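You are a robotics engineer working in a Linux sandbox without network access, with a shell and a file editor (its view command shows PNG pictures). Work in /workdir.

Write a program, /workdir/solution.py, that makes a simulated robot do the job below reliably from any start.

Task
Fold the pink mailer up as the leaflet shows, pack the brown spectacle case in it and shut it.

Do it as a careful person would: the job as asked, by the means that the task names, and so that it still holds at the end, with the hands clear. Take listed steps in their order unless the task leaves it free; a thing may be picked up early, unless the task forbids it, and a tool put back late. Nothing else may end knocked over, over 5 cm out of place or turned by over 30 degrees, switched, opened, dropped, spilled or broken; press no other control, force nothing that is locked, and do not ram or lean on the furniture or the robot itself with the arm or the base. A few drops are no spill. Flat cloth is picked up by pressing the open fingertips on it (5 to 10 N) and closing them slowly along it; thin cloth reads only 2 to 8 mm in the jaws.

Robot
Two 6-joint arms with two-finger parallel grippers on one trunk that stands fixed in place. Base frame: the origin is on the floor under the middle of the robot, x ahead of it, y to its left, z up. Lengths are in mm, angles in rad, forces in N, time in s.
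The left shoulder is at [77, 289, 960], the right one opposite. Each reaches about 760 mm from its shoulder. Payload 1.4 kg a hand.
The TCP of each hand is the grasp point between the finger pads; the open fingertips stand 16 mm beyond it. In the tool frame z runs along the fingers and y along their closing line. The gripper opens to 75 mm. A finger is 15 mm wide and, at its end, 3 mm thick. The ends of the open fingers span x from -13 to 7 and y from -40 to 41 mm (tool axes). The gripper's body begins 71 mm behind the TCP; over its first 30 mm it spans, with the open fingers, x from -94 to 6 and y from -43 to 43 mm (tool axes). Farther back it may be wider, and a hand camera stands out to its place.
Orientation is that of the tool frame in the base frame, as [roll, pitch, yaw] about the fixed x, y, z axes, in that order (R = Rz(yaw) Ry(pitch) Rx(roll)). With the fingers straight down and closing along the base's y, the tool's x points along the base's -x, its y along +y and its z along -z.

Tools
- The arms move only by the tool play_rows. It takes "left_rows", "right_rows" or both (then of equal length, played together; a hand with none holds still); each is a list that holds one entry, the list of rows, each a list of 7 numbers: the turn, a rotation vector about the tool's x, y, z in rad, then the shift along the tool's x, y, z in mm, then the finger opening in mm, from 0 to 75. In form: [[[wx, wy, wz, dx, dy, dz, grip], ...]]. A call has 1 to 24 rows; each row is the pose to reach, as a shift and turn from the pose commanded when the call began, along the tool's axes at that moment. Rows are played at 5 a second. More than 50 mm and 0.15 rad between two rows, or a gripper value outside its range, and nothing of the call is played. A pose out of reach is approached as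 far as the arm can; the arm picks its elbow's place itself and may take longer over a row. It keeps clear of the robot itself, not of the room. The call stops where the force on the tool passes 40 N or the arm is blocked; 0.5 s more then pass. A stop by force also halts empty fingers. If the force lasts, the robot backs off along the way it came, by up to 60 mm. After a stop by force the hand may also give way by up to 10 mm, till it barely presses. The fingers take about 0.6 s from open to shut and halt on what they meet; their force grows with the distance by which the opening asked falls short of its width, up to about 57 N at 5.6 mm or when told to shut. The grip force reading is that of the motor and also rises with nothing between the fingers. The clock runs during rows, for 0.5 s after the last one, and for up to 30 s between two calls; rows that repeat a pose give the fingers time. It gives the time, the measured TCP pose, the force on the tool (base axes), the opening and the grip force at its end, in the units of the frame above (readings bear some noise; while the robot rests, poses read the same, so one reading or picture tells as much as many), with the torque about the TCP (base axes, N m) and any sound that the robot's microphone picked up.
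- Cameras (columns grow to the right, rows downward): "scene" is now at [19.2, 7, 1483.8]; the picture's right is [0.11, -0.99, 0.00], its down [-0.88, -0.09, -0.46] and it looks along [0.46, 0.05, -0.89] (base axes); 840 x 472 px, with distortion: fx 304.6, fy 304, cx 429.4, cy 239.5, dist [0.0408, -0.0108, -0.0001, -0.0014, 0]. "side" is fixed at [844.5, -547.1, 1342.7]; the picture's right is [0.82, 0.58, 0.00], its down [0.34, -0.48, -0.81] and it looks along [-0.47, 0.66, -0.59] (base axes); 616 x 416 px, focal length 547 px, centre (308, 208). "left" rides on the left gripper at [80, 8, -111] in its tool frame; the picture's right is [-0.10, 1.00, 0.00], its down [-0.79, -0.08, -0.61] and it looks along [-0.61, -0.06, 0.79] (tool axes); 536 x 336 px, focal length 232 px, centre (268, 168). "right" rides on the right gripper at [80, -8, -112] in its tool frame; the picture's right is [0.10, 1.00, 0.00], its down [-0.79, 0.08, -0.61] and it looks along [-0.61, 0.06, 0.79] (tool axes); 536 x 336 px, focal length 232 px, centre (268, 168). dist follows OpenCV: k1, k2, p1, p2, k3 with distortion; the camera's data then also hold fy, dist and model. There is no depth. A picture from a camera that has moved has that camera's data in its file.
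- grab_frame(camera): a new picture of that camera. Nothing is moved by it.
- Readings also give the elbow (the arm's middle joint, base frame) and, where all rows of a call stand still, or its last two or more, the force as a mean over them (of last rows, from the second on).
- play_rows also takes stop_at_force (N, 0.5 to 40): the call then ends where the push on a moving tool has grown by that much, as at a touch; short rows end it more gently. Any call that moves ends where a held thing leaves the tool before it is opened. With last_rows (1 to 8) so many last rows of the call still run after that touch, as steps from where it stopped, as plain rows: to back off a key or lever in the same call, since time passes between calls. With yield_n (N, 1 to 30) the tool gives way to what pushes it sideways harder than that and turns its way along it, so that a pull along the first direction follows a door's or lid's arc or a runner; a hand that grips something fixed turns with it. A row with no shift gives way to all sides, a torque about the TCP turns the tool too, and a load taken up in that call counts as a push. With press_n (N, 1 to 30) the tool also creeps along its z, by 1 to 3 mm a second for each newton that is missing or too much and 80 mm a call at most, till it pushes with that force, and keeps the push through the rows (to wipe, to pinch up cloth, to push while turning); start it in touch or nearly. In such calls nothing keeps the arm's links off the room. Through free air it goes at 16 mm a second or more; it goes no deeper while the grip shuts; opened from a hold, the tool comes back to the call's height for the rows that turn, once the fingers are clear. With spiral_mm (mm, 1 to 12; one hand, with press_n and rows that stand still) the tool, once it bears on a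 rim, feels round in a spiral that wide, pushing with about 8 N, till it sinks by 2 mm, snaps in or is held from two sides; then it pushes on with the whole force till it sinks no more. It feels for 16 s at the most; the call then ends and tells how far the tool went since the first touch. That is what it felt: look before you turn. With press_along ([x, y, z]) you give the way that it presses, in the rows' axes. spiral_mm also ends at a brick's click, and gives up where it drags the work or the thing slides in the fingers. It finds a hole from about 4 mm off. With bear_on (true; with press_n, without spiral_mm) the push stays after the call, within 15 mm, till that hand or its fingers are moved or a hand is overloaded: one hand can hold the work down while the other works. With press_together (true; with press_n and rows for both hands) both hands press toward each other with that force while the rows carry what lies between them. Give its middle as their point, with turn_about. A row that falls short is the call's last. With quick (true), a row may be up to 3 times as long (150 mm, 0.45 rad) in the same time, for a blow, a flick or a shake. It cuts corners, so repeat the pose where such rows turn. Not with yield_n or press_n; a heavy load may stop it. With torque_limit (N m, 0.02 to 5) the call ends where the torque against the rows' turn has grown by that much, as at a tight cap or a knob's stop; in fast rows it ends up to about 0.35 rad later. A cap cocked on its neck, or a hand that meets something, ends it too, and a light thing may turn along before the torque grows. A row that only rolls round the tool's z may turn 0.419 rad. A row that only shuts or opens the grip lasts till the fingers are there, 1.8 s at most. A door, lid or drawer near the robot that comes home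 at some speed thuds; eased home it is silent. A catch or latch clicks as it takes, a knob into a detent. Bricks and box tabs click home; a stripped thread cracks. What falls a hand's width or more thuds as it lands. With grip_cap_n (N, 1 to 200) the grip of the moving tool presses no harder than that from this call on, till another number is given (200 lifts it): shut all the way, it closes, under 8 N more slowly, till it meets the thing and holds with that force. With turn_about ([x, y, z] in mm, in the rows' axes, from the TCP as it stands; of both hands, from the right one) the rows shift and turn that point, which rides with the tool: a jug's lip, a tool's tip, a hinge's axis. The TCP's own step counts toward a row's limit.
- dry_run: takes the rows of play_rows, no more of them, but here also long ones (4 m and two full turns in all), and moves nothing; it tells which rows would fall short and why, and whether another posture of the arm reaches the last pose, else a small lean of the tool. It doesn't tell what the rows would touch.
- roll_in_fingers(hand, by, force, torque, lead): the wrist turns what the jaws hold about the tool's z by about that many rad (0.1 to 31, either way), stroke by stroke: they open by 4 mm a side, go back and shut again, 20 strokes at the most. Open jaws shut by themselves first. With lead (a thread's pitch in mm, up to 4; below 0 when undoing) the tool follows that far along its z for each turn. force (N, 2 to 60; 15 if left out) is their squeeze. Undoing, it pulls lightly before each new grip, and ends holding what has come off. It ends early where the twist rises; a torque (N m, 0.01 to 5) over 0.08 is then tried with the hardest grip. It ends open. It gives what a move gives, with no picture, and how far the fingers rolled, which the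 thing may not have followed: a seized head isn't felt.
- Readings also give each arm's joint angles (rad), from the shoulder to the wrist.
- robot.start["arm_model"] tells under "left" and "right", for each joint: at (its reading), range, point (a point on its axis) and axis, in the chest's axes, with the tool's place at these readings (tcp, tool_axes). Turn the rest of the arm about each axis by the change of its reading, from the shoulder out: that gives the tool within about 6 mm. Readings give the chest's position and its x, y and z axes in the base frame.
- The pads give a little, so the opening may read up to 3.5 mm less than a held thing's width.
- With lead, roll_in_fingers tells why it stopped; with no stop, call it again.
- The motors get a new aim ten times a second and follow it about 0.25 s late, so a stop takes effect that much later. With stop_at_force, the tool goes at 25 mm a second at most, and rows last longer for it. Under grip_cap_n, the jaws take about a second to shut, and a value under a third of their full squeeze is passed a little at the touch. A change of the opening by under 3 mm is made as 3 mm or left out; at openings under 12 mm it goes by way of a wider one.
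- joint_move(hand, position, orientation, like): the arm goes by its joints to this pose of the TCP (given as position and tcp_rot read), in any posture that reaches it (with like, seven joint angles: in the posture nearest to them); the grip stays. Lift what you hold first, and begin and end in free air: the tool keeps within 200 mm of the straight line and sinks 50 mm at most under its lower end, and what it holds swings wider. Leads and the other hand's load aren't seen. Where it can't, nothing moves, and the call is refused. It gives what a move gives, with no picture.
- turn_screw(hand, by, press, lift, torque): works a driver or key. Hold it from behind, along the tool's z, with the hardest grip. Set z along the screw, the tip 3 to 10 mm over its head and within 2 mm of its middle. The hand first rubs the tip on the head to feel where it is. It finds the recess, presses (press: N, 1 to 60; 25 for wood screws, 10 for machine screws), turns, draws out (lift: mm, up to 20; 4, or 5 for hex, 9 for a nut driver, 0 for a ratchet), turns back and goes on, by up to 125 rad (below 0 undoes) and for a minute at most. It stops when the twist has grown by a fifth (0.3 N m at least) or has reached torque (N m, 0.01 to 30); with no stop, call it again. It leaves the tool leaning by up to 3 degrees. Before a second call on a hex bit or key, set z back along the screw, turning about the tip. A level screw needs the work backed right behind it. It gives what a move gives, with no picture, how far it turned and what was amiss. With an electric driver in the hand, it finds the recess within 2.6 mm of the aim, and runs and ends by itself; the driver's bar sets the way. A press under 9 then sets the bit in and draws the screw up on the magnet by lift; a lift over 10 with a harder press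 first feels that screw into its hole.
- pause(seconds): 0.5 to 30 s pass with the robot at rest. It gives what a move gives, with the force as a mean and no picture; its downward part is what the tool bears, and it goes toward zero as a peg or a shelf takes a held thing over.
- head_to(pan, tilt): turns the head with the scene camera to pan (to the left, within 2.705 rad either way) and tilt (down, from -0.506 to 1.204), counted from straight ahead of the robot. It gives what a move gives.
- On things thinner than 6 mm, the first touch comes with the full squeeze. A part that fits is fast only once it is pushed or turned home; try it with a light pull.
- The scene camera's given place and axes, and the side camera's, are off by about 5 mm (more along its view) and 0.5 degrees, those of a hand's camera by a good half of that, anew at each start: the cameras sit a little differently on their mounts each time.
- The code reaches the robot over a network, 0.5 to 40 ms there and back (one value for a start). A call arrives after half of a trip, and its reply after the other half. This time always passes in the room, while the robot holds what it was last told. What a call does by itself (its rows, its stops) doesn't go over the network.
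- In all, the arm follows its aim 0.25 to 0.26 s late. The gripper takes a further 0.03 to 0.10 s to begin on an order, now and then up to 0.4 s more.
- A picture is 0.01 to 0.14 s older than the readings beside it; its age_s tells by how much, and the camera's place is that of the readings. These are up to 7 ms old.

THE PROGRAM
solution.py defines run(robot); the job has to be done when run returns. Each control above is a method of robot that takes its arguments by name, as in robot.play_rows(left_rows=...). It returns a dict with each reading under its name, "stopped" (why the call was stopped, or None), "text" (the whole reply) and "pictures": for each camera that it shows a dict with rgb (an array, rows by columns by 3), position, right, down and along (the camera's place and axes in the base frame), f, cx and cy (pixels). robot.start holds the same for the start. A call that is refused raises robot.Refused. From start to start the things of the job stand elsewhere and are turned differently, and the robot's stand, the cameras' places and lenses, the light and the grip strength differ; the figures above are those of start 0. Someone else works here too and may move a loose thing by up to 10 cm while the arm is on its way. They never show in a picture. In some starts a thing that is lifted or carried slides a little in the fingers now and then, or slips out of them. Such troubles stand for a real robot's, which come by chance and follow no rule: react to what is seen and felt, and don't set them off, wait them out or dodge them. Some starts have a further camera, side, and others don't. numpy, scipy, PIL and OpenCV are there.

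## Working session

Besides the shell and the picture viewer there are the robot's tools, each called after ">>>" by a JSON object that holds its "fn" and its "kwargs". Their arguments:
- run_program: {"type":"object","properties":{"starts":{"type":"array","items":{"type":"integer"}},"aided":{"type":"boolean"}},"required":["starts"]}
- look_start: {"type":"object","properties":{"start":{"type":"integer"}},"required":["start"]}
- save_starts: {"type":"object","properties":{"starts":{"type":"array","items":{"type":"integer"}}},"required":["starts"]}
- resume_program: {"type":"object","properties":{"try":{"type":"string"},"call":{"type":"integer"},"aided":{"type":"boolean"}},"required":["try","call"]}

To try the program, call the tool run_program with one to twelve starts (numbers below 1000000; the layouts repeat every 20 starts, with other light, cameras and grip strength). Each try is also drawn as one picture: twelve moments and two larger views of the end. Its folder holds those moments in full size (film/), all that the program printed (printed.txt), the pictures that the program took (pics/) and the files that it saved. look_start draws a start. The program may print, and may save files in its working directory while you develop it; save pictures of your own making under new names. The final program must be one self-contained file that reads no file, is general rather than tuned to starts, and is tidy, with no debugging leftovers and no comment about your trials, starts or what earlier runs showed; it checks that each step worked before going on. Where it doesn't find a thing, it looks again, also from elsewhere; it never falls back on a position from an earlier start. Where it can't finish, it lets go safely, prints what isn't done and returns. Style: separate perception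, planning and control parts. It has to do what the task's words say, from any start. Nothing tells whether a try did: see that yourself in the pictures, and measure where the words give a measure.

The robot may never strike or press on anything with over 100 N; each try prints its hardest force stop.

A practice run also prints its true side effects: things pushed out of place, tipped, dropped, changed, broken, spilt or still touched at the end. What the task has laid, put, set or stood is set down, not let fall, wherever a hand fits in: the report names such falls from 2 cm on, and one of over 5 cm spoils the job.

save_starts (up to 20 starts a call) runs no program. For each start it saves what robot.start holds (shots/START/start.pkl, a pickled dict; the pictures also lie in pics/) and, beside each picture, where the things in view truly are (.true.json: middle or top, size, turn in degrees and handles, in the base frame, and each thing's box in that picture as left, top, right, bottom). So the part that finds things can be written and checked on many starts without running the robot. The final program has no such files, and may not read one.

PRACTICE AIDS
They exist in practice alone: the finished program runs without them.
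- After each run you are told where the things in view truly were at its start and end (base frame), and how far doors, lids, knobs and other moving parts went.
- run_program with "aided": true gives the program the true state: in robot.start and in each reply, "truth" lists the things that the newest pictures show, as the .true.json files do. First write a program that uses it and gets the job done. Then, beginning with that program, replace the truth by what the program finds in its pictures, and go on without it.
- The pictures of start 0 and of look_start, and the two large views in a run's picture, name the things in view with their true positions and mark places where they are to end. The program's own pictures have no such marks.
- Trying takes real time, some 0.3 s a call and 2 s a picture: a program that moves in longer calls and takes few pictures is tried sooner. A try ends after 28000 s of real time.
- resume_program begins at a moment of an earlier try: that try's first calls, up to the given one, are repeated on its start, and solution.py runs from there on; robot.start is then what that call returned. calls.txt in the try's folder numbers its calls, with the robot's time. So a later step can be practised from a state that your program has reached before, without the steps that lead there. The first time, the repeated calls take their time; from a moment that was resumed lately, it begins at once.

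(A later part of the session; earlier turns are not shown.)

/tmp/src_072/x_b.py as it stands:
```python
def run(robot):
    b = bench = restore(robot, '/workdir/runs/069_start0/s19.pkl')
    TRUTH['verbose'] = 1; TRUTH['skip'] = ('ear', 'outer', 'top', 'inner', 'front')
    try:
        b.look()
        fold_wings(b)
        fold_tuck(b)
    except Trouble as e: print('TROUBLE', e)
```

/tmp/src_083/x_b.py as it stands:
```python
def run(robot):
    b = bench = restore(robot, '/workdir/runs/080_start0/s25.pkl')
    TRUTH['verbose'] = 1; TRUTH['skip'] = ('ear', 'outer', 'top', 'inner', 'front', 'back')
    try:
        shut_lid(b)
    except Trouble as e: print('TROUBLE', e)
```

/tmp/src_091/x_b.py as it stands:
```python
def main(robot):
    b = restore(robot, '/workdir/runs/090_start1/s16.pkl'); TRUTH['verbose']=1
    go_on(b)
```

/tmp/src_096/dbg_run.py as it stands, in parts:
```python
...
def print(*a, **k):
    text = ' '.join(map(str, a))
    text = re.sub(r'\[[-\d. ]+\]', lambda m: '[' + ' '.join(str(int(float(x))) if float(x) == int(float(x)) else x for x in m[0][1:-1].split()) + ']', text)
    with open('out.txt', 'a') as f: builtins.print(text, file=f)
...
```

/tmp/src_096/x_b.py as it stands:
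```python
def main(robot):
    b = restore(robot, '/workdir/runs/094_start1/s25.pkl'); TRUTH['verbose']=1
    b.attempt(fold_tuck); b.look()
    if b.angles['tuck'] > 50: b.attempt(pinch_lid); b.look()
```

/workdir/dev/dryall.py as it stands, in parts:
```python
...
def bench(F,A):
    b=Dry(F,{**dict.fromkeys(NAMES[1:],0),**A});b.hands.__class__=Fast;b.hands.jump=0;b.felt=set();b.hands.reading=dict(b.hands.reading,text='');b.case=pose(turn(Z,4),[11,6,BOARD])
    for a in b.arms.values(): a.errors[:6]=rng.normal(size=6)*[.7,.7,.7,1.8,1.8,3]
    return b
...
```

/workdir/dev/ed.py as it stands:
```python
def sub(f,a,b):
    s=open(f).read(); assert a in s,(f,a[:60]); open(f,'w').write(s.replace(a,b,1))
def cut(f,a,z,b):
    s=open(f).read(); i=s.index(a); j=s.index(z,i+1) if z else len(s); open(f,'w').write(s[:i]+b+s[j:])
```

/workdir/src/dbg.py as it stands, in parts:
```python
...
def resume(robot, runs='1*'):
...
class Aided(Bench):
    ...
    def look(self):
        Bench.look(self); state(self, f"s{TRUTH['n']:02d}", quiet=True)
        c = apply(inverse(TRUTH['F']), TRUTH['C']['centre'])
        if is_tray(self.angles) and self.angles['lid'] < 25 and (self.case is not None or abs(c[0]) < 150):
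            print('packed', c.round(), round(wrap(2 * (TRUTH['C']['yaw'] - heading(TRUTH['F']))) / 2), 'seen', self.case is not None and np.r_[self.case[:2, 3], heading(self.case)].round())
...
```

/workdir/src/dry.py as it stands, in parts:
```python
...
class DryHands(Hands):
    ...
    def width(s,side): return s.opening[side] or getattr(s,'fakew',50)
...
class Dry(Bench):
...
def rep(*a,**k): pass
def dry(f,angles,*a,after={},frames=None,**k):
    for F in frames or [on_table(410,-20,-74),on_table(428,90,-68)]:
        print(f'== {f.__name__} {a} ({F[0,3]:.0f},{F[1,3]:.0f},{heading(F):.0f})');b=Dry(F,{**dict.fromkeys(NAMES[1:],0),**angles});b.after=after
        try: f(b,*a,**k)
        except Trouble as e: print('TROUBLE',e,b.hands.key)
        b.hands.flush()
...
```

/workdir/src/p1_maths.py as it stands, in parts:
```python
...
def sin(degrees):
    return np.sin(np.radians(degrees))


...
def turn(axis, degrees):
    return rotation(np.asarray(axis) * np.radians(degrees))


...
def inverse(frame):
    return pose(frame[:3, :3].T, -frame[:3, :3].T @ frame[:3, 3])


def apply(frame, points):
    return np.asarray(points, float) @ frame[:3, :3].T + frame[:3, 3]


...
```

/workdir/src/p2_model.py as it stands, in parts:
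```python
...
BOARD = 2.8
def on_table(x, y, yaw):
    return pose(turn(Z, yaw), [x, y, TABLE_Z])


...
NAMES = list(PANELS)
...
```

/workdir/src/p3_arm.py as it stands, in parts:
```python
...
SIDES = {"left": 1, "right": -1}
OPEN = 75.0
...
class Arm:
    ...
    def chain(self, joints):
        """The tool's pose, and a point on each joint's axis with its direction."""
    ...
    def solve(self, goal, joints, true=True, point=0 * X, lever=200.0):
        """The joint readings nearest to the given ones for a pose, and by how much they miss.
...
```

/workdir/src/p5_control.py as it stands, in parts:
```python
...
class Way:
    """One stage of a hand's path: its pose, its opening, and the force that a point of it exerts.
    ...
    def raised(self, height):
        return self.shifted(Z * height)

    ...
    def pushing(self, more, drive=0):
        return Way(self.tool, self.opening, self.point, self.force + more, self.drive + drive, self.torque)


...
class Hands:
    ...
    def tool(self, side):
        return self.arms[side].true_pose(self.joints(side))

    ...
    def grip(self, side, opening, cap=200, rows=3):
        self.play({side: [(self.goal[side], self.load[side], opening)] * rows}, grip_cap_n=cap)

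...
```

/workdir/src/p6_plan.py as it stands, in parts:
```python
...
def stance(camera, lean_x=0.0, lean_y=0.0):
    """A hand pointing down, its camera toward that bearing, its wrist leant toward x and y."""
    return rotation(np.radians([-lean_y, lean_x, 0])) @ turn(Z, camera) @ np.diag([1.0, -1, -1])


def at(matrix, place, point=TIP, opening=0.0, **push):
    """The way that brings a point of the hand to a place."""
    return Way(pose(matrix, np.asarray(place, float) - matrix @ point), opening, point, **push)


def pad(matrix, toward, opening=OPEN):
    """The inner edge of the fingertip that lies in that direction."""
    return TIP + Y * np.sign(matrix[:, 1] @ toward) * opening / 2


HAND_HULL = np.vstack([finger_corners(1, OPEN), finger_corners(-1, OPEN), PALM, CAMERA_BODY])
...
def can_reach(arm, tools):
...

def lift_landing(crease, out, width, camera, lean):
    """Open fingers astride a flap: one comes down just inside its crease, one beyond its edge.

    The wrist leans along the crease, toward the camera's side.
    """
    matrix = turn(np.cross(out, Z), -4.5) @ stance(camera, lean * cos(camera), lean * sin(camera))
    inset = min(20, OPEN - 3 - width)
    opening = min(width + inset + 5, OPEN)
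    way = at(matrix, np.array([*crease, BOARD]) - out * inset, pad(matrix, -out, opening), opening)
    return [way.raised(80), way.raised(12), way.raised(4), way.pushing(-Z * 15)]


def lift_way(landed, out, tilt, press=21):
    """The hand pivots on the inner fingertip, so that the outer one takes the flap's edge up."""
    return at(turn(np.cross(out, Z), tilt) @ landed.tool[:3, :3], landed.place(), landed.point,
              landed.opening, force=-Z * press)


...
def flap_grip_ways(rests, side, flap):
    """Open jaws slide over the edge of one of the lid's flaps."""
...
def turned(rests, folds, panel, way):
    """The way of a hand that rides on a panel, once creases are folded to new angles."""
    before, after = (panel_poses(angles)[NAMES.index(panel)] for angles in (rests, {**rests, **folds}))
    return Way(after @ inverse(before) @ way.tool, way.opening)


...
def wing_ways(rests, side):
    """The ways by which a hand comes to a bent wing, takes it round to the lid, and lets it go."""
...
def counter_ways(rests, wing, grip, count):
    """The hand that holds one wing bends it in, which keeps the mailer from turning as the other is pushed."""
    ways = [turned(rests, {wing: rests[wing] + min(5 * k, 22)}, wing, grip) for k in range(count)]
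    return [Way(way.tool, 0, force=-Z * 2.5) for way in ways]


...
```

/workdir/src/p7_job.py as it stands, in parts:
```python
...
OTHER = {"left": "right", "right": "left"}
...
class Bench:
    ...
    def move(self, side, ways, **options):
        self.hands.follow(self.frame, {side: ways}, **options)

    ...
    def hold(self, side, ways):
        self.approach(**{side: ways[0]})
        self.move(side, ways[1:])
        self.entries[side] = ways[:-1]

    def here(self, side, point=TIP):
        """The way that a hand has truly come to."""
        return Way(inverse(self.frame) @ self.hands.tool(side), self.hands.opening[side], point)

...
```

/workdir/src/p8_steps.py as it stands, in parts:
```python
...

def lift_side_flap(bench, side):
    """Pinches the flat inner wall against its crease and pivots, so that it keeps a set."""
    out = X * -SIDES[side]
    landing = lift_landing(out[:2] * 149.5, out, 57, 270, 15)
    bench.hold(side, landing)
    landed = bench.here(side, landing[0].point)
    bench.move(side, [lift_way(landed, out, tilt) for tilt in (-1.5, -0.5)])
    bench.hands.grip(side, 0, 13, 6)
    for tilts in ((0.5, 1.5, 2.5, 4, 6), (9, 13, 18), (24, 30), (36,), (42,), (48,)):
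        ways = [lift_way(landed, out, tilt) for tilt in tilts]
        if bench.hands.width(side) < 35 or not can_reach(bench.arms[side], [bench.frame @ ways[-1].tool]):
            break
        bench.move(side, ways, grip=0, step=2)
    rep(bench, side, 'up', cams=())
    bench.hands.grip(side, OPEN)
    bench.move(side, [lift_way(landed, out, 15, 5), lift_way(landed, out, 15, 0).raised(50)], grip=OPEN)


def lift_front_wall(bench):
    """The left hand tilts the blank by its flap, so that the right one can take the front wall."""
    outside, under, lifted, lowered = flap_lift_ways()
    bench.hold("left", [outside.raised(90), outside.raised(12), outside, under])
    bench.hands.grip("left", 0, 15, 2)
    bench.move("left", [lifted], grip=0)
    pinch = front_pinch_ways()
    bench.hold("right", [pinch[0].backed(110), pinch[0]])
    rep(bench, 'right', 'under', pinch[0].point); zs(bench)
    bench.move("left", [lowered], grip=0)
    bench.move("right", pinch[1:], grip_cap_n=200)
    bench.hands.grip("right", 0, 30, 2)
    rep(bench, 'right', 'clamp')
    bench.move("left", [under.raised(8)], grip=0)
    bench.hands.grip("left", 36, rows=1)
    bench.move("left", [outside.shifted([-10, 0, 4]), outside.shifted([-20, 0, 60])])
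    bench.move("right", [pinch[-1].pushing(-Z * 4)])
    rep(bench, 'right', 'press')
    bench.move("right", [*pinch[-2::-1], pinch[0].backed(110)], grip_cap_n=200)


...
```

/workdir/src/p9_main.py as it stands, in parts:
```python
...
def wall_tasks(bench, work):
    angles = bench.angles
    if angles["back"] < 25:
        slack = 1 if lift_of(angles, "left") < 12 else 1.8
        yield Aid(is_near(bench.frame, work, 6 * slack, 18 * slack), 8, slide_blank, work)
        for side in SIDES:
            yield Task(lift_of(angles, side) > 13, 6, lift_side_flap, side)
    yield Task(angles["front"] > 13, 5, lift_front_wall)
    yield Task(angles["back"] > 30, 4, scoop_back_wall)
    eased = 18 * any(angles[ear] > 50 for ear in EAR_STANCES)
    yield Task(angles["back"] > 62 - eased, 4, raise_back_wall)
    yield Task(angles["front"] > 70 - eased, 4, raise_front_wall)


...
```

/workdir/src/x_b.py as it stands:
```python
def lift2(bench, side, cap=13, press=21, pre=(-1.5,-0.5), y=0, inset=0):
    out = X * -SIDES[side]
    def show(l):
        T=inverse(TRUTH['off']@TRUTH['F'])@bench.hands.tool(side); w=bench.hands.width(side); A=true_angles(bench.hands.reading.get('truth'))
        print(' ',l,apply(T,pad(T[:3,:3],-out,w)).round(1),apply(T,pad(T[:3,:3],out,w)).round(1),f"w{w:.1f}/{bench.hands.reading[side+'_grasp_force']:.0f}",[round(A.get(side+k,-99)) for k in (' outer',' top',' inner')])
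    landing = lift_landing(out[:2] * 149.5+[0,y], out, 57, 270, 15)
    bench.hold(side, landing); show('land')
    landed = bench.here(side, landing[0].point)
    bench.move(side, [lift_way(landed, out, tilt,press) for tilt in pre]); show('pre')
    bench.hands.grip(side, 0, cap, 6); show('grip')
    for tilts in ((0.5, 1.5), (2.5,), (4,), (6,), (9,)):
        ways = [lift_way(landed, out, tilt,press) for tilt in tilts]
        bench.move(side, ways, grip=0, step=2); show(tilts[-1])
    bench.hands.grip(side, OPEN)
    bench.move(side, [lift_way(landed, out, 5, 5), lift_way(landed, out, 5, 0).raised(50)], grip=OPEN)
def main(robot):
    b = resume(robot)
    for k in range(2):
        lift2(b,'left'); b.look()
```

```bash
cd /workdir; ./last | cut -c1-150
```

```text
/workdir/runs/113_start30
resumed /workdir/runs/106_start30/s04.pkl
  land [-138.6 -2.3 2.4] [-213.1 -3.4 -1] w74.6/0 [0, 0, 0]
  pre [-142.3 -4.2 -0.7] [-216.9 -4.7 -2.2] w74.6/0 [0, 0, 0]
  grip [-145.7 -4.3 -0.8] [-213.8 -4.8 -2.1] w68.1/10 [0, 0, 0]
  1.5 [-142.9 -3.9 0.3] [-211 -4.1 -0.1] w68.1/10 [0, 1, 0]
  2.5 [-142.5 -4.2 0.5] [-210.6 -4.2 0.7] w68.1/10 [0, 1, 1]
  4 [-142.2 -4.1 0.6] [-210.3 -4.2 2.9] w68.1/9 [0, 2, 2]
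  6 [-142 -4 0.7] [-209.9 -4.1 4.7] w68.1/9 [0, 3, 3]
  9 [-143.6 -3.6 1] [-208.6 -3.7 8.9] w65.5/11 [0, 5, 6]
LOOK5 call 135 t230 at 433,-21,-67 moved [0 -2 0] vs [1 3 2] 0.95  cpu3 ERR 
  land [-137.8 -3.1 2.5] [-211.8 -3.9 -1.1] w74.1/0 [0, 1, 0]
  pre [-141.9 -5.4 -0.3] [-216 -5.5 -2] w74.1/0 [0, 1, 0]
  grip [-144.6 -5.2 -0.6] [-213 -5.4 -1.9] w68.4/12 [0, 1, 1]
  1.5 [-142 -5.6 0] [-210.4 -5.5 -0.6] w68.4/12 [0, 1, 1]
  2.5 [-141.5 -5.5 0.2] [-209.9 -5.4 0.3] w68.4/12 [0, 2, 2]
  4 [-141.5 -5.5 0.7] [-209.9 -5.3 2.5] w68.4/11 [0, 3, 3]
  6 [-141.2 -5.3 1] [-209.2 -5.3 4.7] w68.1/10 [0, 4, 4]
  9 [-140.8 -5 1.2] [-208.3 -5 8.8] w67.9/8 [0, 6, 6]
LOOK6 call 151 t263 at 432,-20,-67 moved [0 -1 -1] vs [0 4 1] 0.76  cpu3 ERR 
```

```bash
cd /workdir/src; python3 - <<'E'
s=open('x_b.py').read()
s=s.replace("inset=0):","inset=0, later=13, stages=((0.5, 1.5, 2.5, 4, 6), (9,),(13,), (18,))):").replace("for tilts in ((0.5, 1.5), (2.5,), (4,), (6,), (9,)):","for tilts in stages:").replace("grip=0, step=2)","grip=0, step=2, grip_cap_n=later if tilts[-1]<32 else 13)")
s=s[:s.index('def main')]+'''def main(robot):
    b = resume(robot)
    for later in (13,13,8,8):
        lift2(b,'left',later=later); b.look()
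    lift2(b,'right',later=8,stages=((0.5, 1.5, 2.5, 4, 6), (9, 13, 18), (24, 30), (36,), (42,), (48,))); b.look()
'''
open('x_b.py','w').write(s)
E
./mk x_b.py
```

```text
(no output)
```

>>> {"fn": "resume_program", "kwargs": {"try": "106_start30", "call": 119, "aided": true}}

```text
start 30: the program ran to its end; ended at 366 s after 77 calls; force stops 0; side effects: none; picture: runs/114_start30/film.png
truly, at the start (base frame, mm): pink mailer middle [360.0, 81.0, 741.0], turned 3.0 degrees; brown spectacle case middle [575.0, -41.0, 756.0], turned -98.0 degrees; pink mailer inside top [360.0, 85.0, 743.0], turned 3.0 degrees; pink mailer lid middle [353.0, 243.0, 741.0], turned to -0.0 degrees (shut 90.0, open 0.0); pink mailer front wall middle [364.0, -1.0, 741.0], turned to 0.0 degrees (shut 90.0, open 0.0); pink mailer back wall middle [356.0, 163.0, 741.0], turned to -0.0 degrees (shut 90.0, open 0.0); pink mailer left front ear middle [244.0, -5.0, 741.0], turned to -0.0 degrees (shut 90.0, open 0.0); pink mailer left lid wing middle [247.0, 240.0, 741.0], turned to 0.0 degrees (shut 90.0, open 0.0); pink mailer tuck flap middle [349.0, 320.0, 741.0], turned to -0.0 degrees (shut 90.0, open 0.0); pink mailer left back ear middle [237.0, 156.0, 741.0], turned to 0.0 degrees (shut 90.0, open 0.0); pink mailer right lid wing middle [458.0, 250.0, 741.0], turned to 0.0 degrees (shut 90.0, open 0.0); pink mailer right back ear middle [476.0, 167.0, 741.0], turned to 0.0 degrees (shut 90.0, open 0.0); pink mailer right front ear middle [483.0, 6.0, 741.0], turned to -0.0 degrees (shut 90.0, open 0.0); pink mailer left outer wall middle [236.0, 75.0, 741.0], turned to -0.0 degrees (shut 90.0, open 0.0); pink mailer left wall top middle [207.0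, 74.0, 741.0], turned to 0.0 degrees (shut 90.0, open 0.0); pink mailer right outer wall middle [484.0, 87.0, 741.0], turned to -0.0 degrees (shut 90.0, open 0.0)
truly, at the end (base frame, mm): pink mailer middle [437.0, -17.0, 742.0], turned -66.0 degrees; brown spectacle case middle [637.0, -271.0, 756.0], turned -178.0 degrees; pink mailer inside top [440.0, -16.0, 743.0], turned -66.0 degrees; pink mailer left inner wall middle [362.0, 148.0, 742.0], turned to -0.5 degrees (shut 90.0, open 0.0); pink mailer right front ear middle [413.0, -160.0, 742.0], turned to 0.1 degrees (shut 90.0, open 0.0); pink mailer left wall top middle [374.0, 122.0, 742.0], turned to 0.5 degrees (shut 90.0, open 0.0); pink mailer left outer wall middle [386.0, 96.0, 742.0], turned to -0.0 degrees (shut 90.0, open 0.0); pink mailer right wall top middle [500.0, -157.0, 742.0], turned to 0.4 degrees (shut 90.0, open 0.0); pink mailer left front ear middle [314.0, 58.0, 742.0], turned to 0.1 degrees (shut 90.0, open 0.0); pink mailer right inner wall middle [512.0, -182.0, 742.0], turned to -0.3 degrees (shut 90.0, open 0.0); pink mailer right outer wall middle [488.0, -130.0, 742.0], turned to -0.0 degrees (shut 90.0, open 0.0); pink mailer left back ear middle [461.0, 125.0, 742.0], turned to 0.2 degrees (shut 90.0, open 0.0); pink mailer right back ear middle [560.0, -93.0, 742.0], turned to 0.2 degrees (shut 90.0, open 0.0); pink mailer front wall middle [362.0, -51.0, 742.0], turned to 0.0 degrees (shut 90.0, open 0.0); pink mailer left lid wing middle [543.0, 146.0, 742.0], turned to 0.1 degrees (shut 90.0, open 0.0); pink mailer back wall middle [512.0, 16.0, 742.0], turned to -0.0 degrees (shut 90.0, open 0.0)
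truly, parts that move: pink mailer lid turns from 90 (shut) to 0 (open) degrees: -0 at the start, -0 to -0 on the way, -0 at the end; pink mailer front wall turns from 90 (shut) to 0 (open) degrees: 0 at the start, 0 to 0 on the way, 0 at the end; pink mailer back wall turns from 90 (shut) to 0 (open) degrees: -0 at the start, -0 to -0 on the way, -0 at the end; pink mailer left front ear turns from 90 (shut) to 0 (open) degrees: -0 at the start, -0 to 0.1 on the way, 0.1 at the end; pink mailer left lid wing turns from 90 (shut) to 0 (open) degrees: 0 at the start, 0 to 0.1 on the way, 0.1 at the end; pink mailer tuck flap turns from 90 (shut) to 0 (open) degrees: -0 at the start, -0 to -0 on the way, 0 at the end; pink mailer left back ear turns from 90 (shut) to 0 (open) degrees: 0 at the start, 0 to 0.2 on the way, 0.2 at the end; pink mailer right lid wing turns from 90 (shut) to 0 (open) degrees: 0 at the start, 0 to 0.1 on the way, 0.1 at the end
```

```bash
cd /workdir; ./last | grep -v 'land\|pre' | cut -c1-110
```

```text
/workdir/runs/114_start30
resumed /workdir/runs/106_start30/s04.pkl
  grip [-144.1 -3.6 -0.7] [-213 -4.2 -2] w68.9/12 [0, 0, 0]
  6 [-140.5 -3.5 0.8] [-209.2 -3.7 5.5] w68.9/10 [0, 4, 4]
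  9 [-140.1 -3.3 1] [-208.3 -3.5 8.6] w68.6/9 [0, 6, 6]
  13 [-140.4 -2.7 1.5] [-206.1 -3 13.4] w66.8/9 [0, 8, 8]
  18 [-142.7 -1.9 1.8] [-203.6 -2.4 18.7] w63.2/9 [0, 11, 12]
LOOK5 call 134 t230 at 433,-21,-66 moved [0 -2 0] vs [1 3 2] 0.95  cpu3 ERR 
  grip [-144.1 -5.8 -0.8] [-212.5 -5.7 -2.1] w68.4/10 [0, 1, 0]
  6 [-141.1 -5.2 0.7] [-209.1 -4.9 4.6] w68.1/9 [0, 3, 3]
  9 [-140.1 -5 1.1] [-207.8 -4.6 8.6] w68.1/8 [0, 6, 5]
  13 [-140.7 -4.4 1.4] [-205.9 -4.2 13.3] w66.3/8 [0, 8, 8]
  18 [-143.4 -3.5 2] [-202.6 -3.6 18.2] w61.4/8 [0, 11, 11]
LOOK6 call 149 t262 at 433,-21,-67 moved [0 -1 -1] vs [1 3 1] 0.82  cpu3 ERR 
  ~~ box [-1, -6, -1] call 154 lift2 | bench.hands.grip(side, 0, cap, 6); show('grip')
  grip [-145.1 -5.5 -0.2] [-213 -5.5 -1.6] w67.9/10 [0, 0, 0]
  6 [-142.3 -6.2 0.7] [-209.7 -5.9 4.9] w67.6/8 [0, 3, 3]
  9 [-141.8 -5.2 1] [-209 -4.9 8.4] w67.6/8 [0, 5, 5]
  13 [-140.8 -5 1.4] [-206.8 -4.9 13.6] w67.1/5 [0, 8, 8]
  18 [-143.3 -4.1 1.9] [-197 -4.4 16.4] w55.6/0 [0, 1, 0]
LOOK7 call 164 t295 at 432,-19,-67 moved [0 -2 0] vs [1 3 2] 0.83  cpu3 ERR 
  grip [-144.4 -3 -0.3] [-212.9 -3.5 -1.6] w68.6/12 [0, 1, 0]
  6 [-141.6 -3.3 0.7] [-209.9 -3.5 5.2] w68.4/10 [0, 4, 4]
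  9 [-141 -3 0.9] [-208.7 -3.1 8.7] w68.1/8 [0, 6, 6]
  13 [-140 -2.6 1.4] [-206.8 -2.8 13.6] w67.9/6 [0, 8, 8]
  18 [-143 -1.8 1.8] [-202.8 -2 18.7] w62.1/8 [0, 11, 11]
LOOK8 call 179 t327 at 431,-17,-67 moved [0 -1 0] vs [1 2 2] 0.94  cpu3 ERR 
  grip [141.3 -4.3 -6.6] [210.2 -2.9 -8.4] w68.9/11 [0, 0, 0]
  6 [138.8 -4.2 -6] [207.6 -2.4 -2.1] w68.9/10 [0, 4, 3]
  18 [146.2 -5.7 -5] [185.4 -4.6 5.6] w40.6/0 [0, 0, 0]
  ~~ box [1, 7, -2] call 187 lift2 | bench.move(side, ways, grip=0, step=2, grip_cap_n=later if tilts[-1]<3
  30 [151.3 -5.9 -4] [156.4 -5.6 -1.6] w5.7/0 [0, 0, 0]
  36 [151.6 -6.9 -4.3] [151.6 -6.9 -4.3] w0.0/13 [0, 0, 0]
  42 [150.9 -6.3 -4.1] [150.9 -6.3 -4.1] w0.0/13 [0, 0, 0]
  48 [150 -5.4 -4.1] [150 -5.4 -4.1] w0.0/14 [0, 0, 0]
LOOK9 call 196 t366 at 432,-24,-67 moved [0 7 -2] vs [1 2 2] 0.95  cpu3 ERR 
```

```bash
cd /workdir/src; python3 - <<'E'
s=open('x_b.py').read()
s=s.replace("grip_cap_n=later if tilts[-1]<32 else 13","grip_cap_n=later if tilts[-1]>7 else 13").replace("stages=((0.5, 1.5, 2.5, 4, 6), (9,),(13,), (18,))","stages=((0.5, 1.5, 2.5, 4, 6), (9,13,18),)")
s=s[:s.index('def main')]+'''def main(robot):
    b = resume(robot)
    for later in (18,24):
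      for side in SIDES:
        lift2(b,side,later=later); b.look()
    for side,later in (('right',18),('left',24)):
        lift2(b,side,later=later,stages=((0.5, 1.5, 2.5, 4, 6), (9, 13, 18), (24, 30), (36,), (42,), (48,))); b.look()
'''
open('x_b.py','w').write(s)
E
./mk x_b.py
```

```text
(no output)
```

>>> {"fn": "resume_program", "kwargs": {"try": "106_start30", "call": 119, "aided": true}}

```text
start 30: the program ran to its end; ended at 397 s after 86 calls; force stops 0; side effects: none; picture: runs/115_start30/film.png
truly, at the start (base frame, mm): pink mailer middle [360.0, 81.0, 741.0], turned 3.0 degrees; brown spectacle case middle [575.0, -41.0, 756.0], turned -98.0 degrees; pink mailer inside top [360.0, 85.0, 743.0], turned 3.0 degrees; pink mailer lid middle [353.0, 243.0, 741.0], turned to -0.0 degrees (shut 90.0, open 0.0); pink mailer front wall middle [364.0, -1.0, 741.0], turned to 0.0 degrees (shut 90.0, open 0.0); pink mailer back wall middle [356.0, 163.0, 741.0], turned to -0.0 degrees (shut 90.0, open 0.0); pink mailer left front ear middle [244.0, -5.0, 741.0], turned to -0.0 degrees (shut 90.0, open 0.0); pink mailer left lid wing middle [247.0, 240.0, 741.0], turned to 0.0 degrees (shut 90.0, open 0.0); pink mailer tuck flap middle [349.0, 320.0, 741.0], turned to -0.0 degrees (shut 90.0, open 0.0); pink mailer left back ear middle [237.0, 156.0, 741.0], turned to 0.0 degrees (shut 90.0, open 0.0); pink mailer right lid wing middle [458.0, 250.0, 741.0], turned to 0.0 degrees (shut 90.0, open 0.0); pink mailer right back ear middle [476.0, 167.0, 741.0], turned to 0.0 degrees (shut 90.0, open 0.0); pink mailer right front ear middle [483.0, 6.0, 741.0], turned to -0.0 degrees (shut 90.0, open 0.0); pink mailer left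 outer wall middle [236.0, 75.0, 741.0], turned to -0.0 degrees (shut 90.0, open 0.0); pink mailer left wall top middle [207.0, 74.0, 741.0], turned to 0.0 degrees (shut 90.0, open 0.0); pink mailer right outer wall middle [484.0, 87.0, 741.0], turned to -0.0 degrees (shut 90.0, open 0.0)
truly, at the end (base frame, mm): pink mailer middle [434.0, -7.0, 742.0], turned -67.0 degrees; brown spectacle case middle [637.0, -271.0, 756.0], turned -178.0 degrees; pink mailer inside top [438.0, -6.0, 743.0], turned -67.0 degrees; pink mailer left inner wall middle [364.0, 158.0, 751.0], turned to 22.4 degrees (shut 90.0, open 0.0); pink mailer right inner wall middle [505.0, -172.0, 750.0], turned to 20.0 degrees (shut 90.0, open 0.0); pink mailer right front ear middle [407.0, -149.0, 742.0], turned to 0.0 degrees (shut 90.0, open 0.0); pink mailer left wall top middle [374.0, 134.0, 742.0], turned to -0.0 degrees (shut 90.0, open 0.0); pink mailer right wall top middle [494.0, -148.0, 742.0], turned to -0.2 degrees (shut 90.0, open 0.0); pink mailer left outer wall middle [386.0, 107.0, 742.0], turned to 0.0 degrees (shut 90.0, open 0.0); pink mailer left front ear middle [313.0, 71.0, 742.0], turned to 0.1 degrees (shut 90.0, open 0.0); pink mailer right outer wall middle [483.0, -121.0, 742.0], turned to 0.0 degrees (shut 90.0, open 0.0); pink mailer left back ear middle [462.0, 135.0, 742.0], turned to 0.2 degrees (shut 90.0, open 0.0); pink mailer right back ear middle [555.0, -85.0, 742.0], turned to 0.2 degrees (shut 90.0, open 0.0); pink mailer front wall middle [359.0, -39.0, 742.0], turned to 0.0 degrees (shut 90.0, open 0.0); pink mailer left lid wing middle [544.0, 154.0, 742.0], turned to 0.1 degrees (shut 90.0, open 0.0); pink mailer back wall middle [510.0, 25.0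, 742.0], turned to -0.0 degrees (shut 90.0, open 0.0)
truly, parts that move: pink mailer lid turns from 90 (shut) to 0 (open) degrees: -0 at the start, -0 to -0 on the way, -0 at the end; pink mailer front wall turns from 90 (shut) to 0 (open) degrees: 0 at the start, 0 to 0 on the way, 0 at the end; pink mailer back wall turns from 90 (shut) to 0 (open) degrees: -0 at the start, -0 to -0 on the way, -0 at the end; pink mailer left front ear turns from 90 (shut) to 0 (open) degrees: -0 at the start, -0 to 0.1 on the way, 0.1 at the end; pink mailer left lid wing turns from 90 (shut) to 0 (open) degrees: 0 at the start, 0 to 0.1 on the way, 0.1 at the end; pink mailer tuck flap turns from 90 (shut) to 0 (open) degrees: -0 at the start, -0 to -0 on the way, 0 at the end; pink mailer left back ear turns from 90 (shut) to 0 (open) degrees: 0 at the start, 0 to 0.2 on the way, 0.2 at the end; pink mailer right lid wing turns from 90 (shut) to 0 (open) degrees: 0 at the start, 0 to 0.1 on the way, 0.1 at the end
```

```bash
cd /workdir; ./last | grep -v 'land\|pre\|grip \[' | cut -c1-90
```

```text
/workdir/runs/115_start30
resumed /workdir/runs/106_start30/s04.pkl
  6 [-140.8 -3.9 0.9] [-209.2 -3.8 5.5] w68.6/11 [0, 4, 4]
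  18 [-149.3 -2.2 2.1] [-203.8 -2.5 17.8] w56.7/8 [0, 10, 11]
LOOK5 call 132 t227 at 434,-22,-66 moved [0 -1 0] vs [0 3 2] 0.95  cpu3 ERR 
  6 [140.3 -6.5 -6.2] [208.1 -5.9 -2.1] w67.9/10 [0, 4, 4]
  18 [154.6 -6.3 -4.8] [201.8 -5.8 9.7] w49.4/10 [0, 7, 14]
LOOK6 call 145 t259 at 433,-20,-67 moved [0 -2 0] vs [1 2 1] 0.96  cpu3 ERR 
  6 [-138.9 -5 0.7] [-208 -4.7 5.2] w69.2/12 [0, 4, 4]
  18 [-158.1 -3.4 2.6] [-200.3 -3.6 15.6] w44.2/16 [0, 0, 20]
LOOK7 call 158 t289 at 434,-23,-66 moved [0 4 0] vs [0 2 2] 0.93 LI=3 cpu3 ERR 
  6 [138.8 -6.8 -6.4] [206.7 -6.1 -1.7] w68.1/8 [0, 4, 4]
  18 [157.8 -8 -4.1] [199.2 -7.7 8.9] w43.4/15 [0, 0, 19]
LOOK8 call 171 t321 at 430,-14,-68 moved [-1 -10 0] vs [1 2 2] 0.93 LI=3 RI=3 cpu3 ERR 
  6 [141.4 -5.6 -6.1] [208.3 -4 -2.2] w67.1/10 [0, 2, 7]
  18 [153.2 -5.9 -5.9] [202.4 -4.9 9.3] w51.5/13 [0, 6, 18]
  30 [152.5 -4.5 -4.4] [196.5 -3.5 19.8] w50.2/14 [0, 6, 31]
  36 [152.6 -4.1 -3.4] [191.9 -3.2 23.4] w47.6/4 [0, 4, 39]
  42 [154.2 -4.1 -3.3] [188 -3.3 25.2] w44.2/12 [0, 0, 46]
  48 [153 -3.8 -3] [183.7 -3 28.7] w44.2/11 [0, 0, 52]
LOOK9 call 188 t359 at 429,-13,-68 moved [0 -2 0] vs [1 1 2] 0.95 LI=3 RI=20 cpu3 ERR 
  6 [-144.2 -3.2 0.8] [-210 -2.8 5] w66.0/11 [0, 2, 8]
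  18 [-160.5 -1.7 2.6] [-202.4 -1.7 15.4] w43.9/20 [0, 0, 22]
  30 [-158.1 -1.8 3.3] [-196.7 -1.9 24.2] w43.9/20 [0, 0, 34]
  36 [-158.5 -2.1 4.7] [-193 -2.1 28.7] w42.1/20 [0, 0, 41]
  42 [-159.9 -1.8 7.8] [-189 -1.8 33] w38.5/23 [0, 0, 47]
  48 [-160.1 -1.7 9.7] [-185.3 -1.6 35.5] w36.1/21 [0, 0, 53]
LOOK10 call 205 t397 at 429,-14,-68 moved [0 2 0] vs [1 2 2] 0.92 LI=22 RI=20 cpu3 ERR 
```

```bash
cd /workdir/src; export OMP_NUM_THREADS=1 OPENBLAS_NUM_THREADS=1; cat > /tmp/e.py <<'E'
exec(open('/workdir/dev/ed.py').read())
cut('p8_steps.py','def lift_side_flap','def lift_front_wall','''def lift_side_flap(bench, flap):
    """Pinches the flat inner wall against its crease and pivots, so that it keeps a set."""
    out = X * -SIDES[flap]
    landing = lift_landing(out)
    tools = [bench.frame @ way.tool for way in (*landing, *(lift_way(landing[-1], out, tilt) for tilt in (25, 48)))]
    side = next((side for side in (flap, OTHER[flap]) if can_reach(bench.arms[side], tools)), flap)
    bench.hold(side, landing)
    landed = bench.here(side, landing[0].point)
    bench.move(side, [lift_way(landed, out, tilt) for tilt in (-1.5, -0.5)])
    bench.hands.grip(side, 0, 13, 6)
    for tilts in ((0.5, 1.5, 2.5, 4, 6), (9, 13, 18), (24, 30), (36,), (42,), (48,)):
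        ways = [lift_way(landed, out, tilt) for tilt in tilts]
        if bench.hands.width(side) < 32 or not can_reach(bench.arms[side], [bench.frame @ ways[-1].tool]):
            break
        bench.move(side, ways, grip=0, step=2, grip_cap_n=14 if tilts[0] < 9 else 20)
    rep(bench, side, 'up', cams=())
    bench.hands.grip(side, OPEN)
    bench.move(side, [lift_way(landed, out, 15, 5), lift_way(landed, out, 15, 0).raised(50)], grip=OPEN)


''')
cut('p6_plan.py','def lift_landing','def lift_way','''def lift_landing(out):
    """Open fingers astride a side flap: one comes down inside its top crease, one beyond its edge."""
    matrix = turn(np.cross(out, Z), -4.5) @ stance(270, 0, -15)
    way = at(matrix, out * 134.5 + Z * BOARD, pad(matrix, -out), OPEN)
    return [way.raised(80), way.raised(12), way.raised(4), way.pushing(-Z * 15)]


''')
sub('p9_main.py','13, 6, lift_side','13, 8, lift_side')
E
python3 /tmp/e.py; cat > /tmp/t.py <<'E'
exec(open('/workdir/src/dry.py').read())
b=Dry(on_table(425,0,-70),{})
for flap in SIDES:
  out=X*-SIDES[flap];landing=lift_landing(out)
  for c in [(425,-40,-70),(425,60,-70),(443,100,-62),(425,100,-70),(425,120,-70),(435,140,-66),(443,160,-62),(443,120,-78)]:
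    tools=[on_table(*c) @ way.tool for way in (*landing, *(lift_way(landing[-1], out, tilt) for tilt in (25, 48)))]
    print(flap,c,[can_reach(b.arms[s],tools) for s in SIDES])
E
python3 /tmp/t.py; cd ..; for s in 30 31; do ./step 106_start$s 'double wing right 1' 200; done; ./step 106_start28 'double wing right 1' 200
```

```text
>> double wing right 1
  ~~ box [-2, -1, -3] call 684 double_wing | bench.drive(3, **{side: push, other: [braced(held, [way])[0] for held,
  !! t1244 ['right hand out of reach, approached as far as the arm can: row 4 (row 4: the arm would meet the other arm; short by 2.0 mm and 0.052 rad)']
double_wing: a hand fell short of its place
LOOK29 call 694 t1252 at 392,-4,-90 moved [-2 -3 -2] vs [1 1 1] 0.89 front=88 back=90 LO=89 LT=89 LI=90 LFE=90 LBE=90 LW=97 RO=90 RT=79 RI=100 RFE=90 RBE=90 RW=57 cpu2 ERR 
>> double wing right 1
  ~~ box [-3, -1, -2] call 760 double_wing | bench.drive(3, **{side: push, other: [braced(held, [way])[0] for held,
  !! t1282 ['right hand out of reach, approached as far as the arm can: row 2 (row 2: the arm would meet the other arm; short by 4.0 mm and 0.0 rad)']
double_wing: a hand fell short of its place
LOOK26 call 772 t1290 at 399,-1,-88 moved [-2 -5 0] vs [1 1 2] 0.89 front=89 back=89 LO=90 LT=82 LI=97 LFE=90 LBE=90 LW=96 RO=90 RT=78 RI=102 RFE=90 RBE=90 RW=65 cpu2 ERR 
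>> double wing right 1
  ~~ box [-3, -1, -3] call 576 double_wing | bench.drive(3, **{side: push, other: [braced(held, [way])[0] for held,
  ~~ box [4, 4, 6] call 582 double_wing | bench.drive(3, **{side: push, other: [braced(held, [way])[0] for held,
flat    r tip [54 44 116] err [1 -3 0] rot 1 f [2 -3 1] w7/40N box [0 0 -1] LW=122 RW=172
free    r tip [138 26 156] err [1 1 -1] rot 0 f [0 1 0] w67/0N box [0 0 -1] LW=100 RW=96
LOOK21 call 591 t1049 at 398,-3,-87 moved [-1 -1 0] vs [-1 -1 1] 0.85 front=88 back=90 LO=89 LT=88 LI=91 LFE=90 LBE=90 LW=96 RO=90 RT=80 RI=99 RFE=90 RBE=90 RW=96 cpu2 ERR Traceback (most recent call last):
  File "/tmp/t.py", line 2, in <module>
    b=Dry(on_table(425,0,-70),{})
  File "<string>", line 44, in __init__
  File "/workdir/src/p7_job.py", line 36, in lookout
    near = 150 if is_closed(self.angles, side) else 255
                  ~~~~~~~~~^^^^^^^^^^^^^^^^^^^
  File "/workdir/src/p2_model.py", line 94, in is_closed
    return angles[f"{side} outer"] > 72
           ~~~~~~^^^^^^^^^^^^^^^^^
KeyError: 'left outer'
```

```bash
cd /workdir/src; export OMP_NUM_THREADS=1 OPENBLAS_NUM_THREADS=1; sed -i 's/b=Dry(on_table(425,0,-70),{})/b=Dry(on_table(425,0,-70),dict.fromkeys(NAMES[1:],0))/' /tmp/t.py; python3 /tmp/t.py | tr '\n' ';' ; echo; sed -n 674,690p ../runs/106_start30/calls.txt | cut -c1-150; cat > /tmp/u.py <<'E'
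exec(open('/workdir/src/dry.py').read())
A={**dict.fromkeys(NAMES[1:],0),'back':90,'left wing':96,'right wing':42};F=on_table(398,0,-87)
b=Dry(F,A)
hold=flap_grip_ways(A,'left','left wing');come,push,leave=wing_ways(A,'right');counter=counter_ways(A,'left wing',hold[-1],len(push))
for l,r in zip(counter,push):
    P=[]
    for s,w in (('left',l),('right',r)):
        a=b.arms[s];q=a.solve(F@w.tool,a.home)[0];T,ax,_=a.chain(q);P.append(apply(inverse(F),np.vstack([apply(T,HAND_HULL),ax[2:]])))
    D=np.linalg.norm(P[0][:,None]-P[1],axis=2);i,j=np.unravel_index(D.argmin(),D.shape)
    print(round(D.min()),i,j,len(HAND_HULL),P[0][i].round(),P[1][j].round(),'wrists',P[0][-3:].round().tolist(),P[1][-3:].round().tolist())
E
python3 /tmp/u.py
```

```text
left (425, -40, -70) [False, True];left (425, 60, -70) [True, False];left (443, 100, -62) [True, False];left (425, 100, -70) [True, False];left (425, 120, -70) [True, False];left (435, 140, -66) [True, False];left (443, 160, -62) [True, False];left (443, 120, -78) [True, False];right (425, -40, -70) [False, True];right (425, 60, -70) [False, True];right (443, 100, -62) [False, True];right (425, 100, -70) [False, True];right (425, 120, -70) [False, False];right (435, 140, -66) [False, False];right (443, 160, -62) [False, False];right (443, 120, -78) [False, False];
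674 1223.1 s play_rows
675 1225.2 s play_rows
676 1228.2 s play_rows
677 1231.2 s play_rows
678 1233.1 s play_rows
679 1234.3 s play_rows
680 1235.2 s play_rows
681 1236.2 s play_rows
682 1237.1 s play_rows
683 1238.0 s play_rows
684 1239.9 s play_rows
685 1241.2 s play_rows
686 1242.6 s play_rows
687 1243.9 s play_rows
688 1246.0 s play_rows
689 1246.8 s joint_move
690 1247.5 s joint_move
126 39 15 56 [-14. -19. 149.] [108.   6. 166.] wrists [[-106.0, -113.0, 316.0], [-51.0, -59.0, 283.0], [-76.0, -53.0, 237.0]] [[237.0, -89.0, 295.0], [223.0, -9.0, 274.0], [213.0, -12.0, 222.0]]
110 39 11 56 [ -7. -12. 149.] [100.  11. 149.] wrists [[-92.0, -108.0, 319.0], [-38.0, -56.0, 281.0], [-66.0, -52.0, 237.0]] [[231.0, -97.0, 295.0], [216.0, -17.0, 274.0], [207.0, -21.0, 222.0]]
95 39 11 56 [ -2.  -5. 149.] [ 92.   5. 149.] wrists [[-77.0, -101.0, 323.0], [-24.0, -53.0, 278.0], [-57.0, -49.0, 237.0]] [[225.0, -103.0, 295.0], [207.0, -23.0, 275.0], [199.0, -26.0, 222.0]]
82 39 11 56 [  3.   3. 149.] [ 85.   2. 149.] wrists [[-61.0, -93.0, 326.0], [-11.0, -48.0, 275.0], [-48.0, -46.0, 237.0]] [[219.0, -105.0, 295.0], [199.0, -26.0, 275.0], [192.0, -29.0, 223.0]]
63 53 54 56 [  28. -112.  126.] [  91. -111.  129.] wrists [[-45.0, -83.0, 329.0], [1.0, -43.0, 271.0], [-39.0, -42.0, 237.0]] [[214.0, -107.0, 295.0], [192.0, -28.0, 275.0], [185.0, -31.0, 223.0]]
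71 39 1 56 [  9.  14. 149.] [ 75.  21. 124.] wrists [[-38.0, -79.0, 329.0], [6.0, -40.0, 269.0], [-36.0, -41.0, 237.0]] [[227.0, -89.0, 289.0], [211.0, -9.0, 270.0], [195.0, -15.0, 220.0]]
74 39 1 56 [  9.  14. 149.] [ 78.  13. 121.] wrists [[-38.0, -79.0, 329.0], [6.0, -40.0, 269.0], [-36.0, -41.0, 237.0]] [[234.0, -59.0, 294.0], [221.0, 20.0, 268.0], [200.0, 6.0, 221.0]]
78 39 1 56 [  9.  14. 149.] [ 81.   8. 119.] wrists [[-38.0, -79.0, 329.0], [6.0, -40.0, 269.0], [-36.0, -41.0, 237.0]] [[230.0, -18.0, 309.0], [218.0, 54.0, 267.0], [195.0, 28.0, 227.0]]
82 39 4 56 [  9.  14. 149.] [ 90.   8. 136.] wrists [[-38.0, -79.0, 329.0], [6.0, -40.0, 269.0], [-36.0, -41.0, 237.0]] [[213.0, 28.0, 327.0], [203.0, 83.0, 265.0], [181.0, 46.0, 235.0]]
74 39 4 56 [  9.  14. 149.] [ 81.   7. 136.] wrists [[-38.0, -79.0, 329.0], [6.0, -40.0, 269.0], [-36.0, -41.0, 237.0]] [[205.0, 25.0, 326.0], [193.0, 82.0, 266.0], [172.0, 45.0, 235.0]]
65 39 4 56 [  9.  14. 149.] [ 73.   7. 136.] wrists [[-38.0, -79.0, 329.0], [6.0, -40.0, 269.0], [-36.0, -41.0, 237.0]] [[197.0, 23.0, 326.0], [184.0, 82.0, 267.0], [164.0, 45.0, 235.0]]
58 39 4 56 [  9.  14. 149.] [ 66.  10. 136.] wrists [[-38.0, -79.0, 329.0], [6.0, -40.0, 269.0], [-36.0, -41.0, 237.0]] [[191.0, 24.0, 325.0], [177.0, 84.0, 268.0], [157.0, 47.0, 235.0]]
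54 39 4 56 [  9.  14. 149.] [ 61.  13. 136.] wrists [[-38.0, -79.0, 329.0], [6.0, -40.0, 269.0], [-36.0, -41.0, 237.0]] [[187.0, 27.0, 325.0], [172.0, 87.0, 268.0], [152.0, 51.0, 235.0]]
51 39 4 56 [  9.  14. 149.] [ 58.  16. 136.] wrists [[-38.0, -79.0, 329.0], [6.0, -40.0, 269.0], [-36.0, -41.0, 237.0]] [[184.0, 30.0, 325.0], [169.0, 90.0, 268.0], [149.0, 54.0, 235.0]]
```

```bash
cd /workdir/src; export OMP_NUM_THREADS=1 OPENBLAS_NUM_THREADS=1; python3 ../dev/dryall.py sv 0 'double_w|lift_side'; cat >> /tmp/u.py <<'E'
for l in counter[:6]:
    a=b.arms['left'];q,m=a.solve(F@l.tool,a.home);print(np.degrees(q).round(),round(m),l.tool[:3].round(2).tolist())
E
python3 /tmp/u.py | tail -6
```

```text
lift_side_flap left  0 0 0 0 0 0 0 0 0 0
lift_side_flap right  0 0 0 0(j0.4) 0 0 0 0 0 0
double_wing left  0 0 0 0 0 0 0 0 0 0
double_wing right  0 0 0 0 0 0 0 0 0 0
('lift_side_flap', 110, 'right', ()) (array([0.7, 1.3, 0.7, 1.2, 2.3, 0.3]), np.float64(2.0))
[ 42.  17. 125.  -1. 128.  38.] 0 [[0.06, -0.99, -0.08, -83.96], [-0.61, -0.1, 0.78, 22.81], [-0.79, 0.0, -0.62, 121.33]]
[ 43.  19. 121.   5. 132.  44.] 0 [[0.12, -0.98, -0.15, -81.04], [-0.6, -0.19, 0.77, 23.25], [-0.79, 0.0, -0.62, 121.33]]
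[ 44.  22. 116.  12. 135.  51.] 0 [[0.17, -0.96, -0.22, -78.16], [-0.59, -0.28, 0.76, 23.94], [-0.79, 0.0, -0.62, 121.33]]
[ 45.  25. 111.  20. 137.  58.] 0 [[0.22, -0.93, -0.28, -75.36], [-0.57, -0.36, 0.74, 24.87], [-0.79, 0.0, -0.62, 121.33]]
[ 46.  28. 106.  28. 139.  66.] 0 [[0.27, -0.9, -0.35, -72.65], [-0.55, -0.44, 0.71, 26.05], [-0.79, 0.0, -0.62, 121.33]]
[ 46.  29. 103.  31. 140.  69.] 0 [[0.29, -0.88, -0.37, -71.6], [-0.54, -0.47, 0.7, 26.59], [-0.79, 0.0, -0.62, 121.33]]
```

```bash
cd /workdir/src; export OMP_NUM_THREADS=1 OPENBLAS_NUM_THREADS=1; cat > /tmp/e.py <<'E'
exec(open('/workdir/dev/ed.py').read())
sub('p6_plan.py','''    ways = [turned(rests, {wing: rests[wing] + min(5 * k, 22)}, wing, grip) for k in range(count)]
    return [Way(way.tool, 0, force=-Z * 2.5) for way in ways]''','''    angles = [min(rests[wing] + min(5 * k, 22), np.interp(k, [4, 7], [112, 93])) for k in range(count)]
    return [Way(turned(rests, {wing: angle}, wing, grip).tool, 0, force=-Z * 2.5) for angle in angles]''')
cut('p6_plan.py','def lift_landing','def lift_way','''def lift_landing(arm, frame, out):
    """Open fingers astride a side flap: one comes down inside its top crease, one beyond its edge.

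    The wrist leans toward the robot as far as the arm needs for the pivot.
    """
    for lean in (15, 22, 29, 35):
        matrix = turn(np.cross(out, Z), -4.5) @ stance(270, 0, -lean)
        way = at(matrix, out * 134.5 + Z * (BOARD + 5 * sin(lean - 15)), pad(matrix, -out), OPEN)
        if can_reach(arm, [frame @ lift_way(way, out, tilt).tool for tilt in (0, 25, 50)]):
            break
    return [way.raised(80), way.raised(12), way.raised(4), way.pushing(-Z * 15)]


''')
cut('p8_steps.py','def lift_side_flap','    bench.hold(side, landing)','''def lift_side_flap(bench, side):
    """Pinches the flat inner wall against its crease and pivots, so that it keeps a set."""
    out = X * -SIDES[side]
    landing = lift_landing(bench.arms[side], bench.frame, out)
''')
E
python3 /tmp/e.py; cat > /tmp/t.py <<'E'
exec(open('/workdir/src/dry.py').read())
b=Dry(on_table(425,0,-70),dict.fromkeys(NAMES[1:],0))
for flap in SIDES:
  out=X*-SIDES[flap]
  for c in [(425,-40,-70),(440,-35,-76),(425,-20,-70),(425,60,-70),(443,100,-62),(425,120,-70),(435,140,-66),(443,160,-62),(443,120,-78)]:
    w=lift_landing(b.arms[flap],on_table(*c),out)[-1]
    print(flap[0],c,round(np.degrees(np.arcsin(w.tool[1,2]))),max(t for t in range(0,51,2) if can_reach(b.arms[flap],[on_table(*c)@lift_way(w,out,u).tool for u in (0,t/2,t)])),end='; ')
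E
python3 /tmp/t.py; cd ..; grep -h -B3 "can't take that pose" runs/106*/out.txt | grep -v '^LOOK' | cut -c1-200
```

```text
l (425, -40, -70) 29 50; l (440, -35, -76) 22 50; l (425, -20, -70) 22 50; l (425, 60, -70) 15 50; l (443, 100, -62) 15 50; l (425, 120, -70) 15 50; l (435, 140, -66) 15 50; l (443, 160, -62) 15 50; l (443, 120, -78) 15 50; r (425, -40, -70) 15 50; r (440, -35, -76) 15 50; r (425, -20, -70) 15 50; r (425, 60, -70) 15 50; r (443, 100, -62) 22 50; r (425, 120, -70) 22 50; r (435, 140, -66) 22 50; r (443, 160, -62) 29 50; r (443, 120, -78) 29 50; reach   l tip [-120 0 54] err [4 0 1] rot 1 f [-3 0 -1] w2/60N box [-1 0 -1] LBE=87 LO=65 LT=33
reach   l tip [-135 0 45] err [1 0 0] rot 1 f [2 1 -2] w2/60N box [-1 0 -1] LBE=84 LO=47 LT=43
reach   l tip [-143 -1 34] err [3 -1 1] rot 1 f [3 2 0] w2/60N box [-1 0 -1] LO=34 LT=45
  !! t975 ["right hand out of reach, approached as far as the arm can: row 1 (row 1: the arm can't take that pose from this posture; short by 0.0 mm and 0.052 rad)"]
--
over    r tip [237 -10 75] err [-1 -4 -5] rot 1 f [1 2 -2] w52/30N box [-1 -2 -3] 
over    r tip [22 -13 75] err [-1 -6 -5] rot 1 f [1 -1 -1] w52/30N box [-1 -2 -3] 
down    r tip [23 -2 11] err [-1 -6 3] rot 1 f [1 -2 7] w52/30N box [-1 -1 -5] 
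  !! t1097 ["right hand out of reach, approached as far as the arm can: row 1 (row 1: the arm can't take that pose from this posture; short by 0.0 mm and 0.052 rad)"]
```

```bash
cd /workdir; grep -h "out of reach" runs/0[89]*/out.txt runs/1*/out.txt | sed 's/.*\(left\|right\) hand out of reach, approached as far as the arm can/\1/' | cut -c1-210 | tail -14
```

```text
right: row 1 (row 1: the arm can't take that pose from this posture; short by 0.0 mm and 0.052 rad)"]
left: row 12 (row 12: the arm would meet the robot's body; short by 4.0 mm and 0.087 rad)"]
left: row 2 (row 2: the arm would meet the robot's body; short by 5.0 mm and 0.087 rad)"]
left: row 9 (row 9: the arm would meet the robot's body; short by 3.0 mm and 0.0 rad)"]
left: row 2 (row 2: the arm would meet the robot's body; short by 14.0 mm and 0.105 rad)"]
left: row 9 (row 9: the arm would meet the robot's body; short by 8.0 mm and 0.017 rad)"]
right: row 1 (row 1: the arm can't take that pose from this posture; short by 0.0 mm and 0.052 rad)"]
right: row 1 (row 1: the arm can't take that pose from this posture; short by 0.0 mm and 0.052 rad)"]
right: row 4 (row 4: the arm would meet the other arm; short by 2.0 mm and 0.052 rad)']
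right: row 1 (row 1: the arm would meet the other arm; short by 6.0 mm and 0.0 rad)']
right: row 2 (row 2: the arm would meet the other arm; short by 5.0 mm and 0.0 rad)']
right: row 2 (row 2: the arm would meet the other arm; short by 4.0 mm and 0.0 rad)']
right: row 2 (row 2: the arm would meet the other arm; short by 3.0 mm and 0.0 rad)']
right: row 1 (row 1: the arm would meet the other arm; short by 5.0 mm and 0.0 rad)']
```

```bash
cd /workdir/src; export OMP_NUM_THREADS=1 OPENBLAS_NUM_THREADS=1; python3 ../dev/dryall.py sv 0 'centre|crease_side'; cd ..; grep -l "can't take that pose" runs/1*/out.txt; for f in $(grep -l "can't take that pose" runs/106*/out.txt); do grep -B16 "can't take that pose" $f | grep '^LOOK' | tail -1 | cut -c1-60;  grep -A3 "can't take that pose" $f | grep '^LOOK' | cut -c1-80; done
```

```text
crease_side_wall right  0 0 0 0 0 0 0 0 0 0
crease_side_wall left  0 0 0 0 0 0 0 0 0 0
crease_side_wall left  0 0 0 0 0 0 0 0 0 0
centre_case  0 0 0 0 0 0 0 0 0 0
runs/102_start25/out.txt
runs/106_start30/out.txt
LOOK23 call 586 t1069 at 425,-19,-70 moved [0 -1 0] vs [1 2 
LOOK21 call 530 t983 at 439,-30,-68 moved [-1 3 -5] vs [1 3 2] 0.86 front=87 bac
LOOK24 call 607 t1104 at 409,-32,-73 moved [-3 6 -19] vs [1 2 3] 0.84 front=89 b
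```

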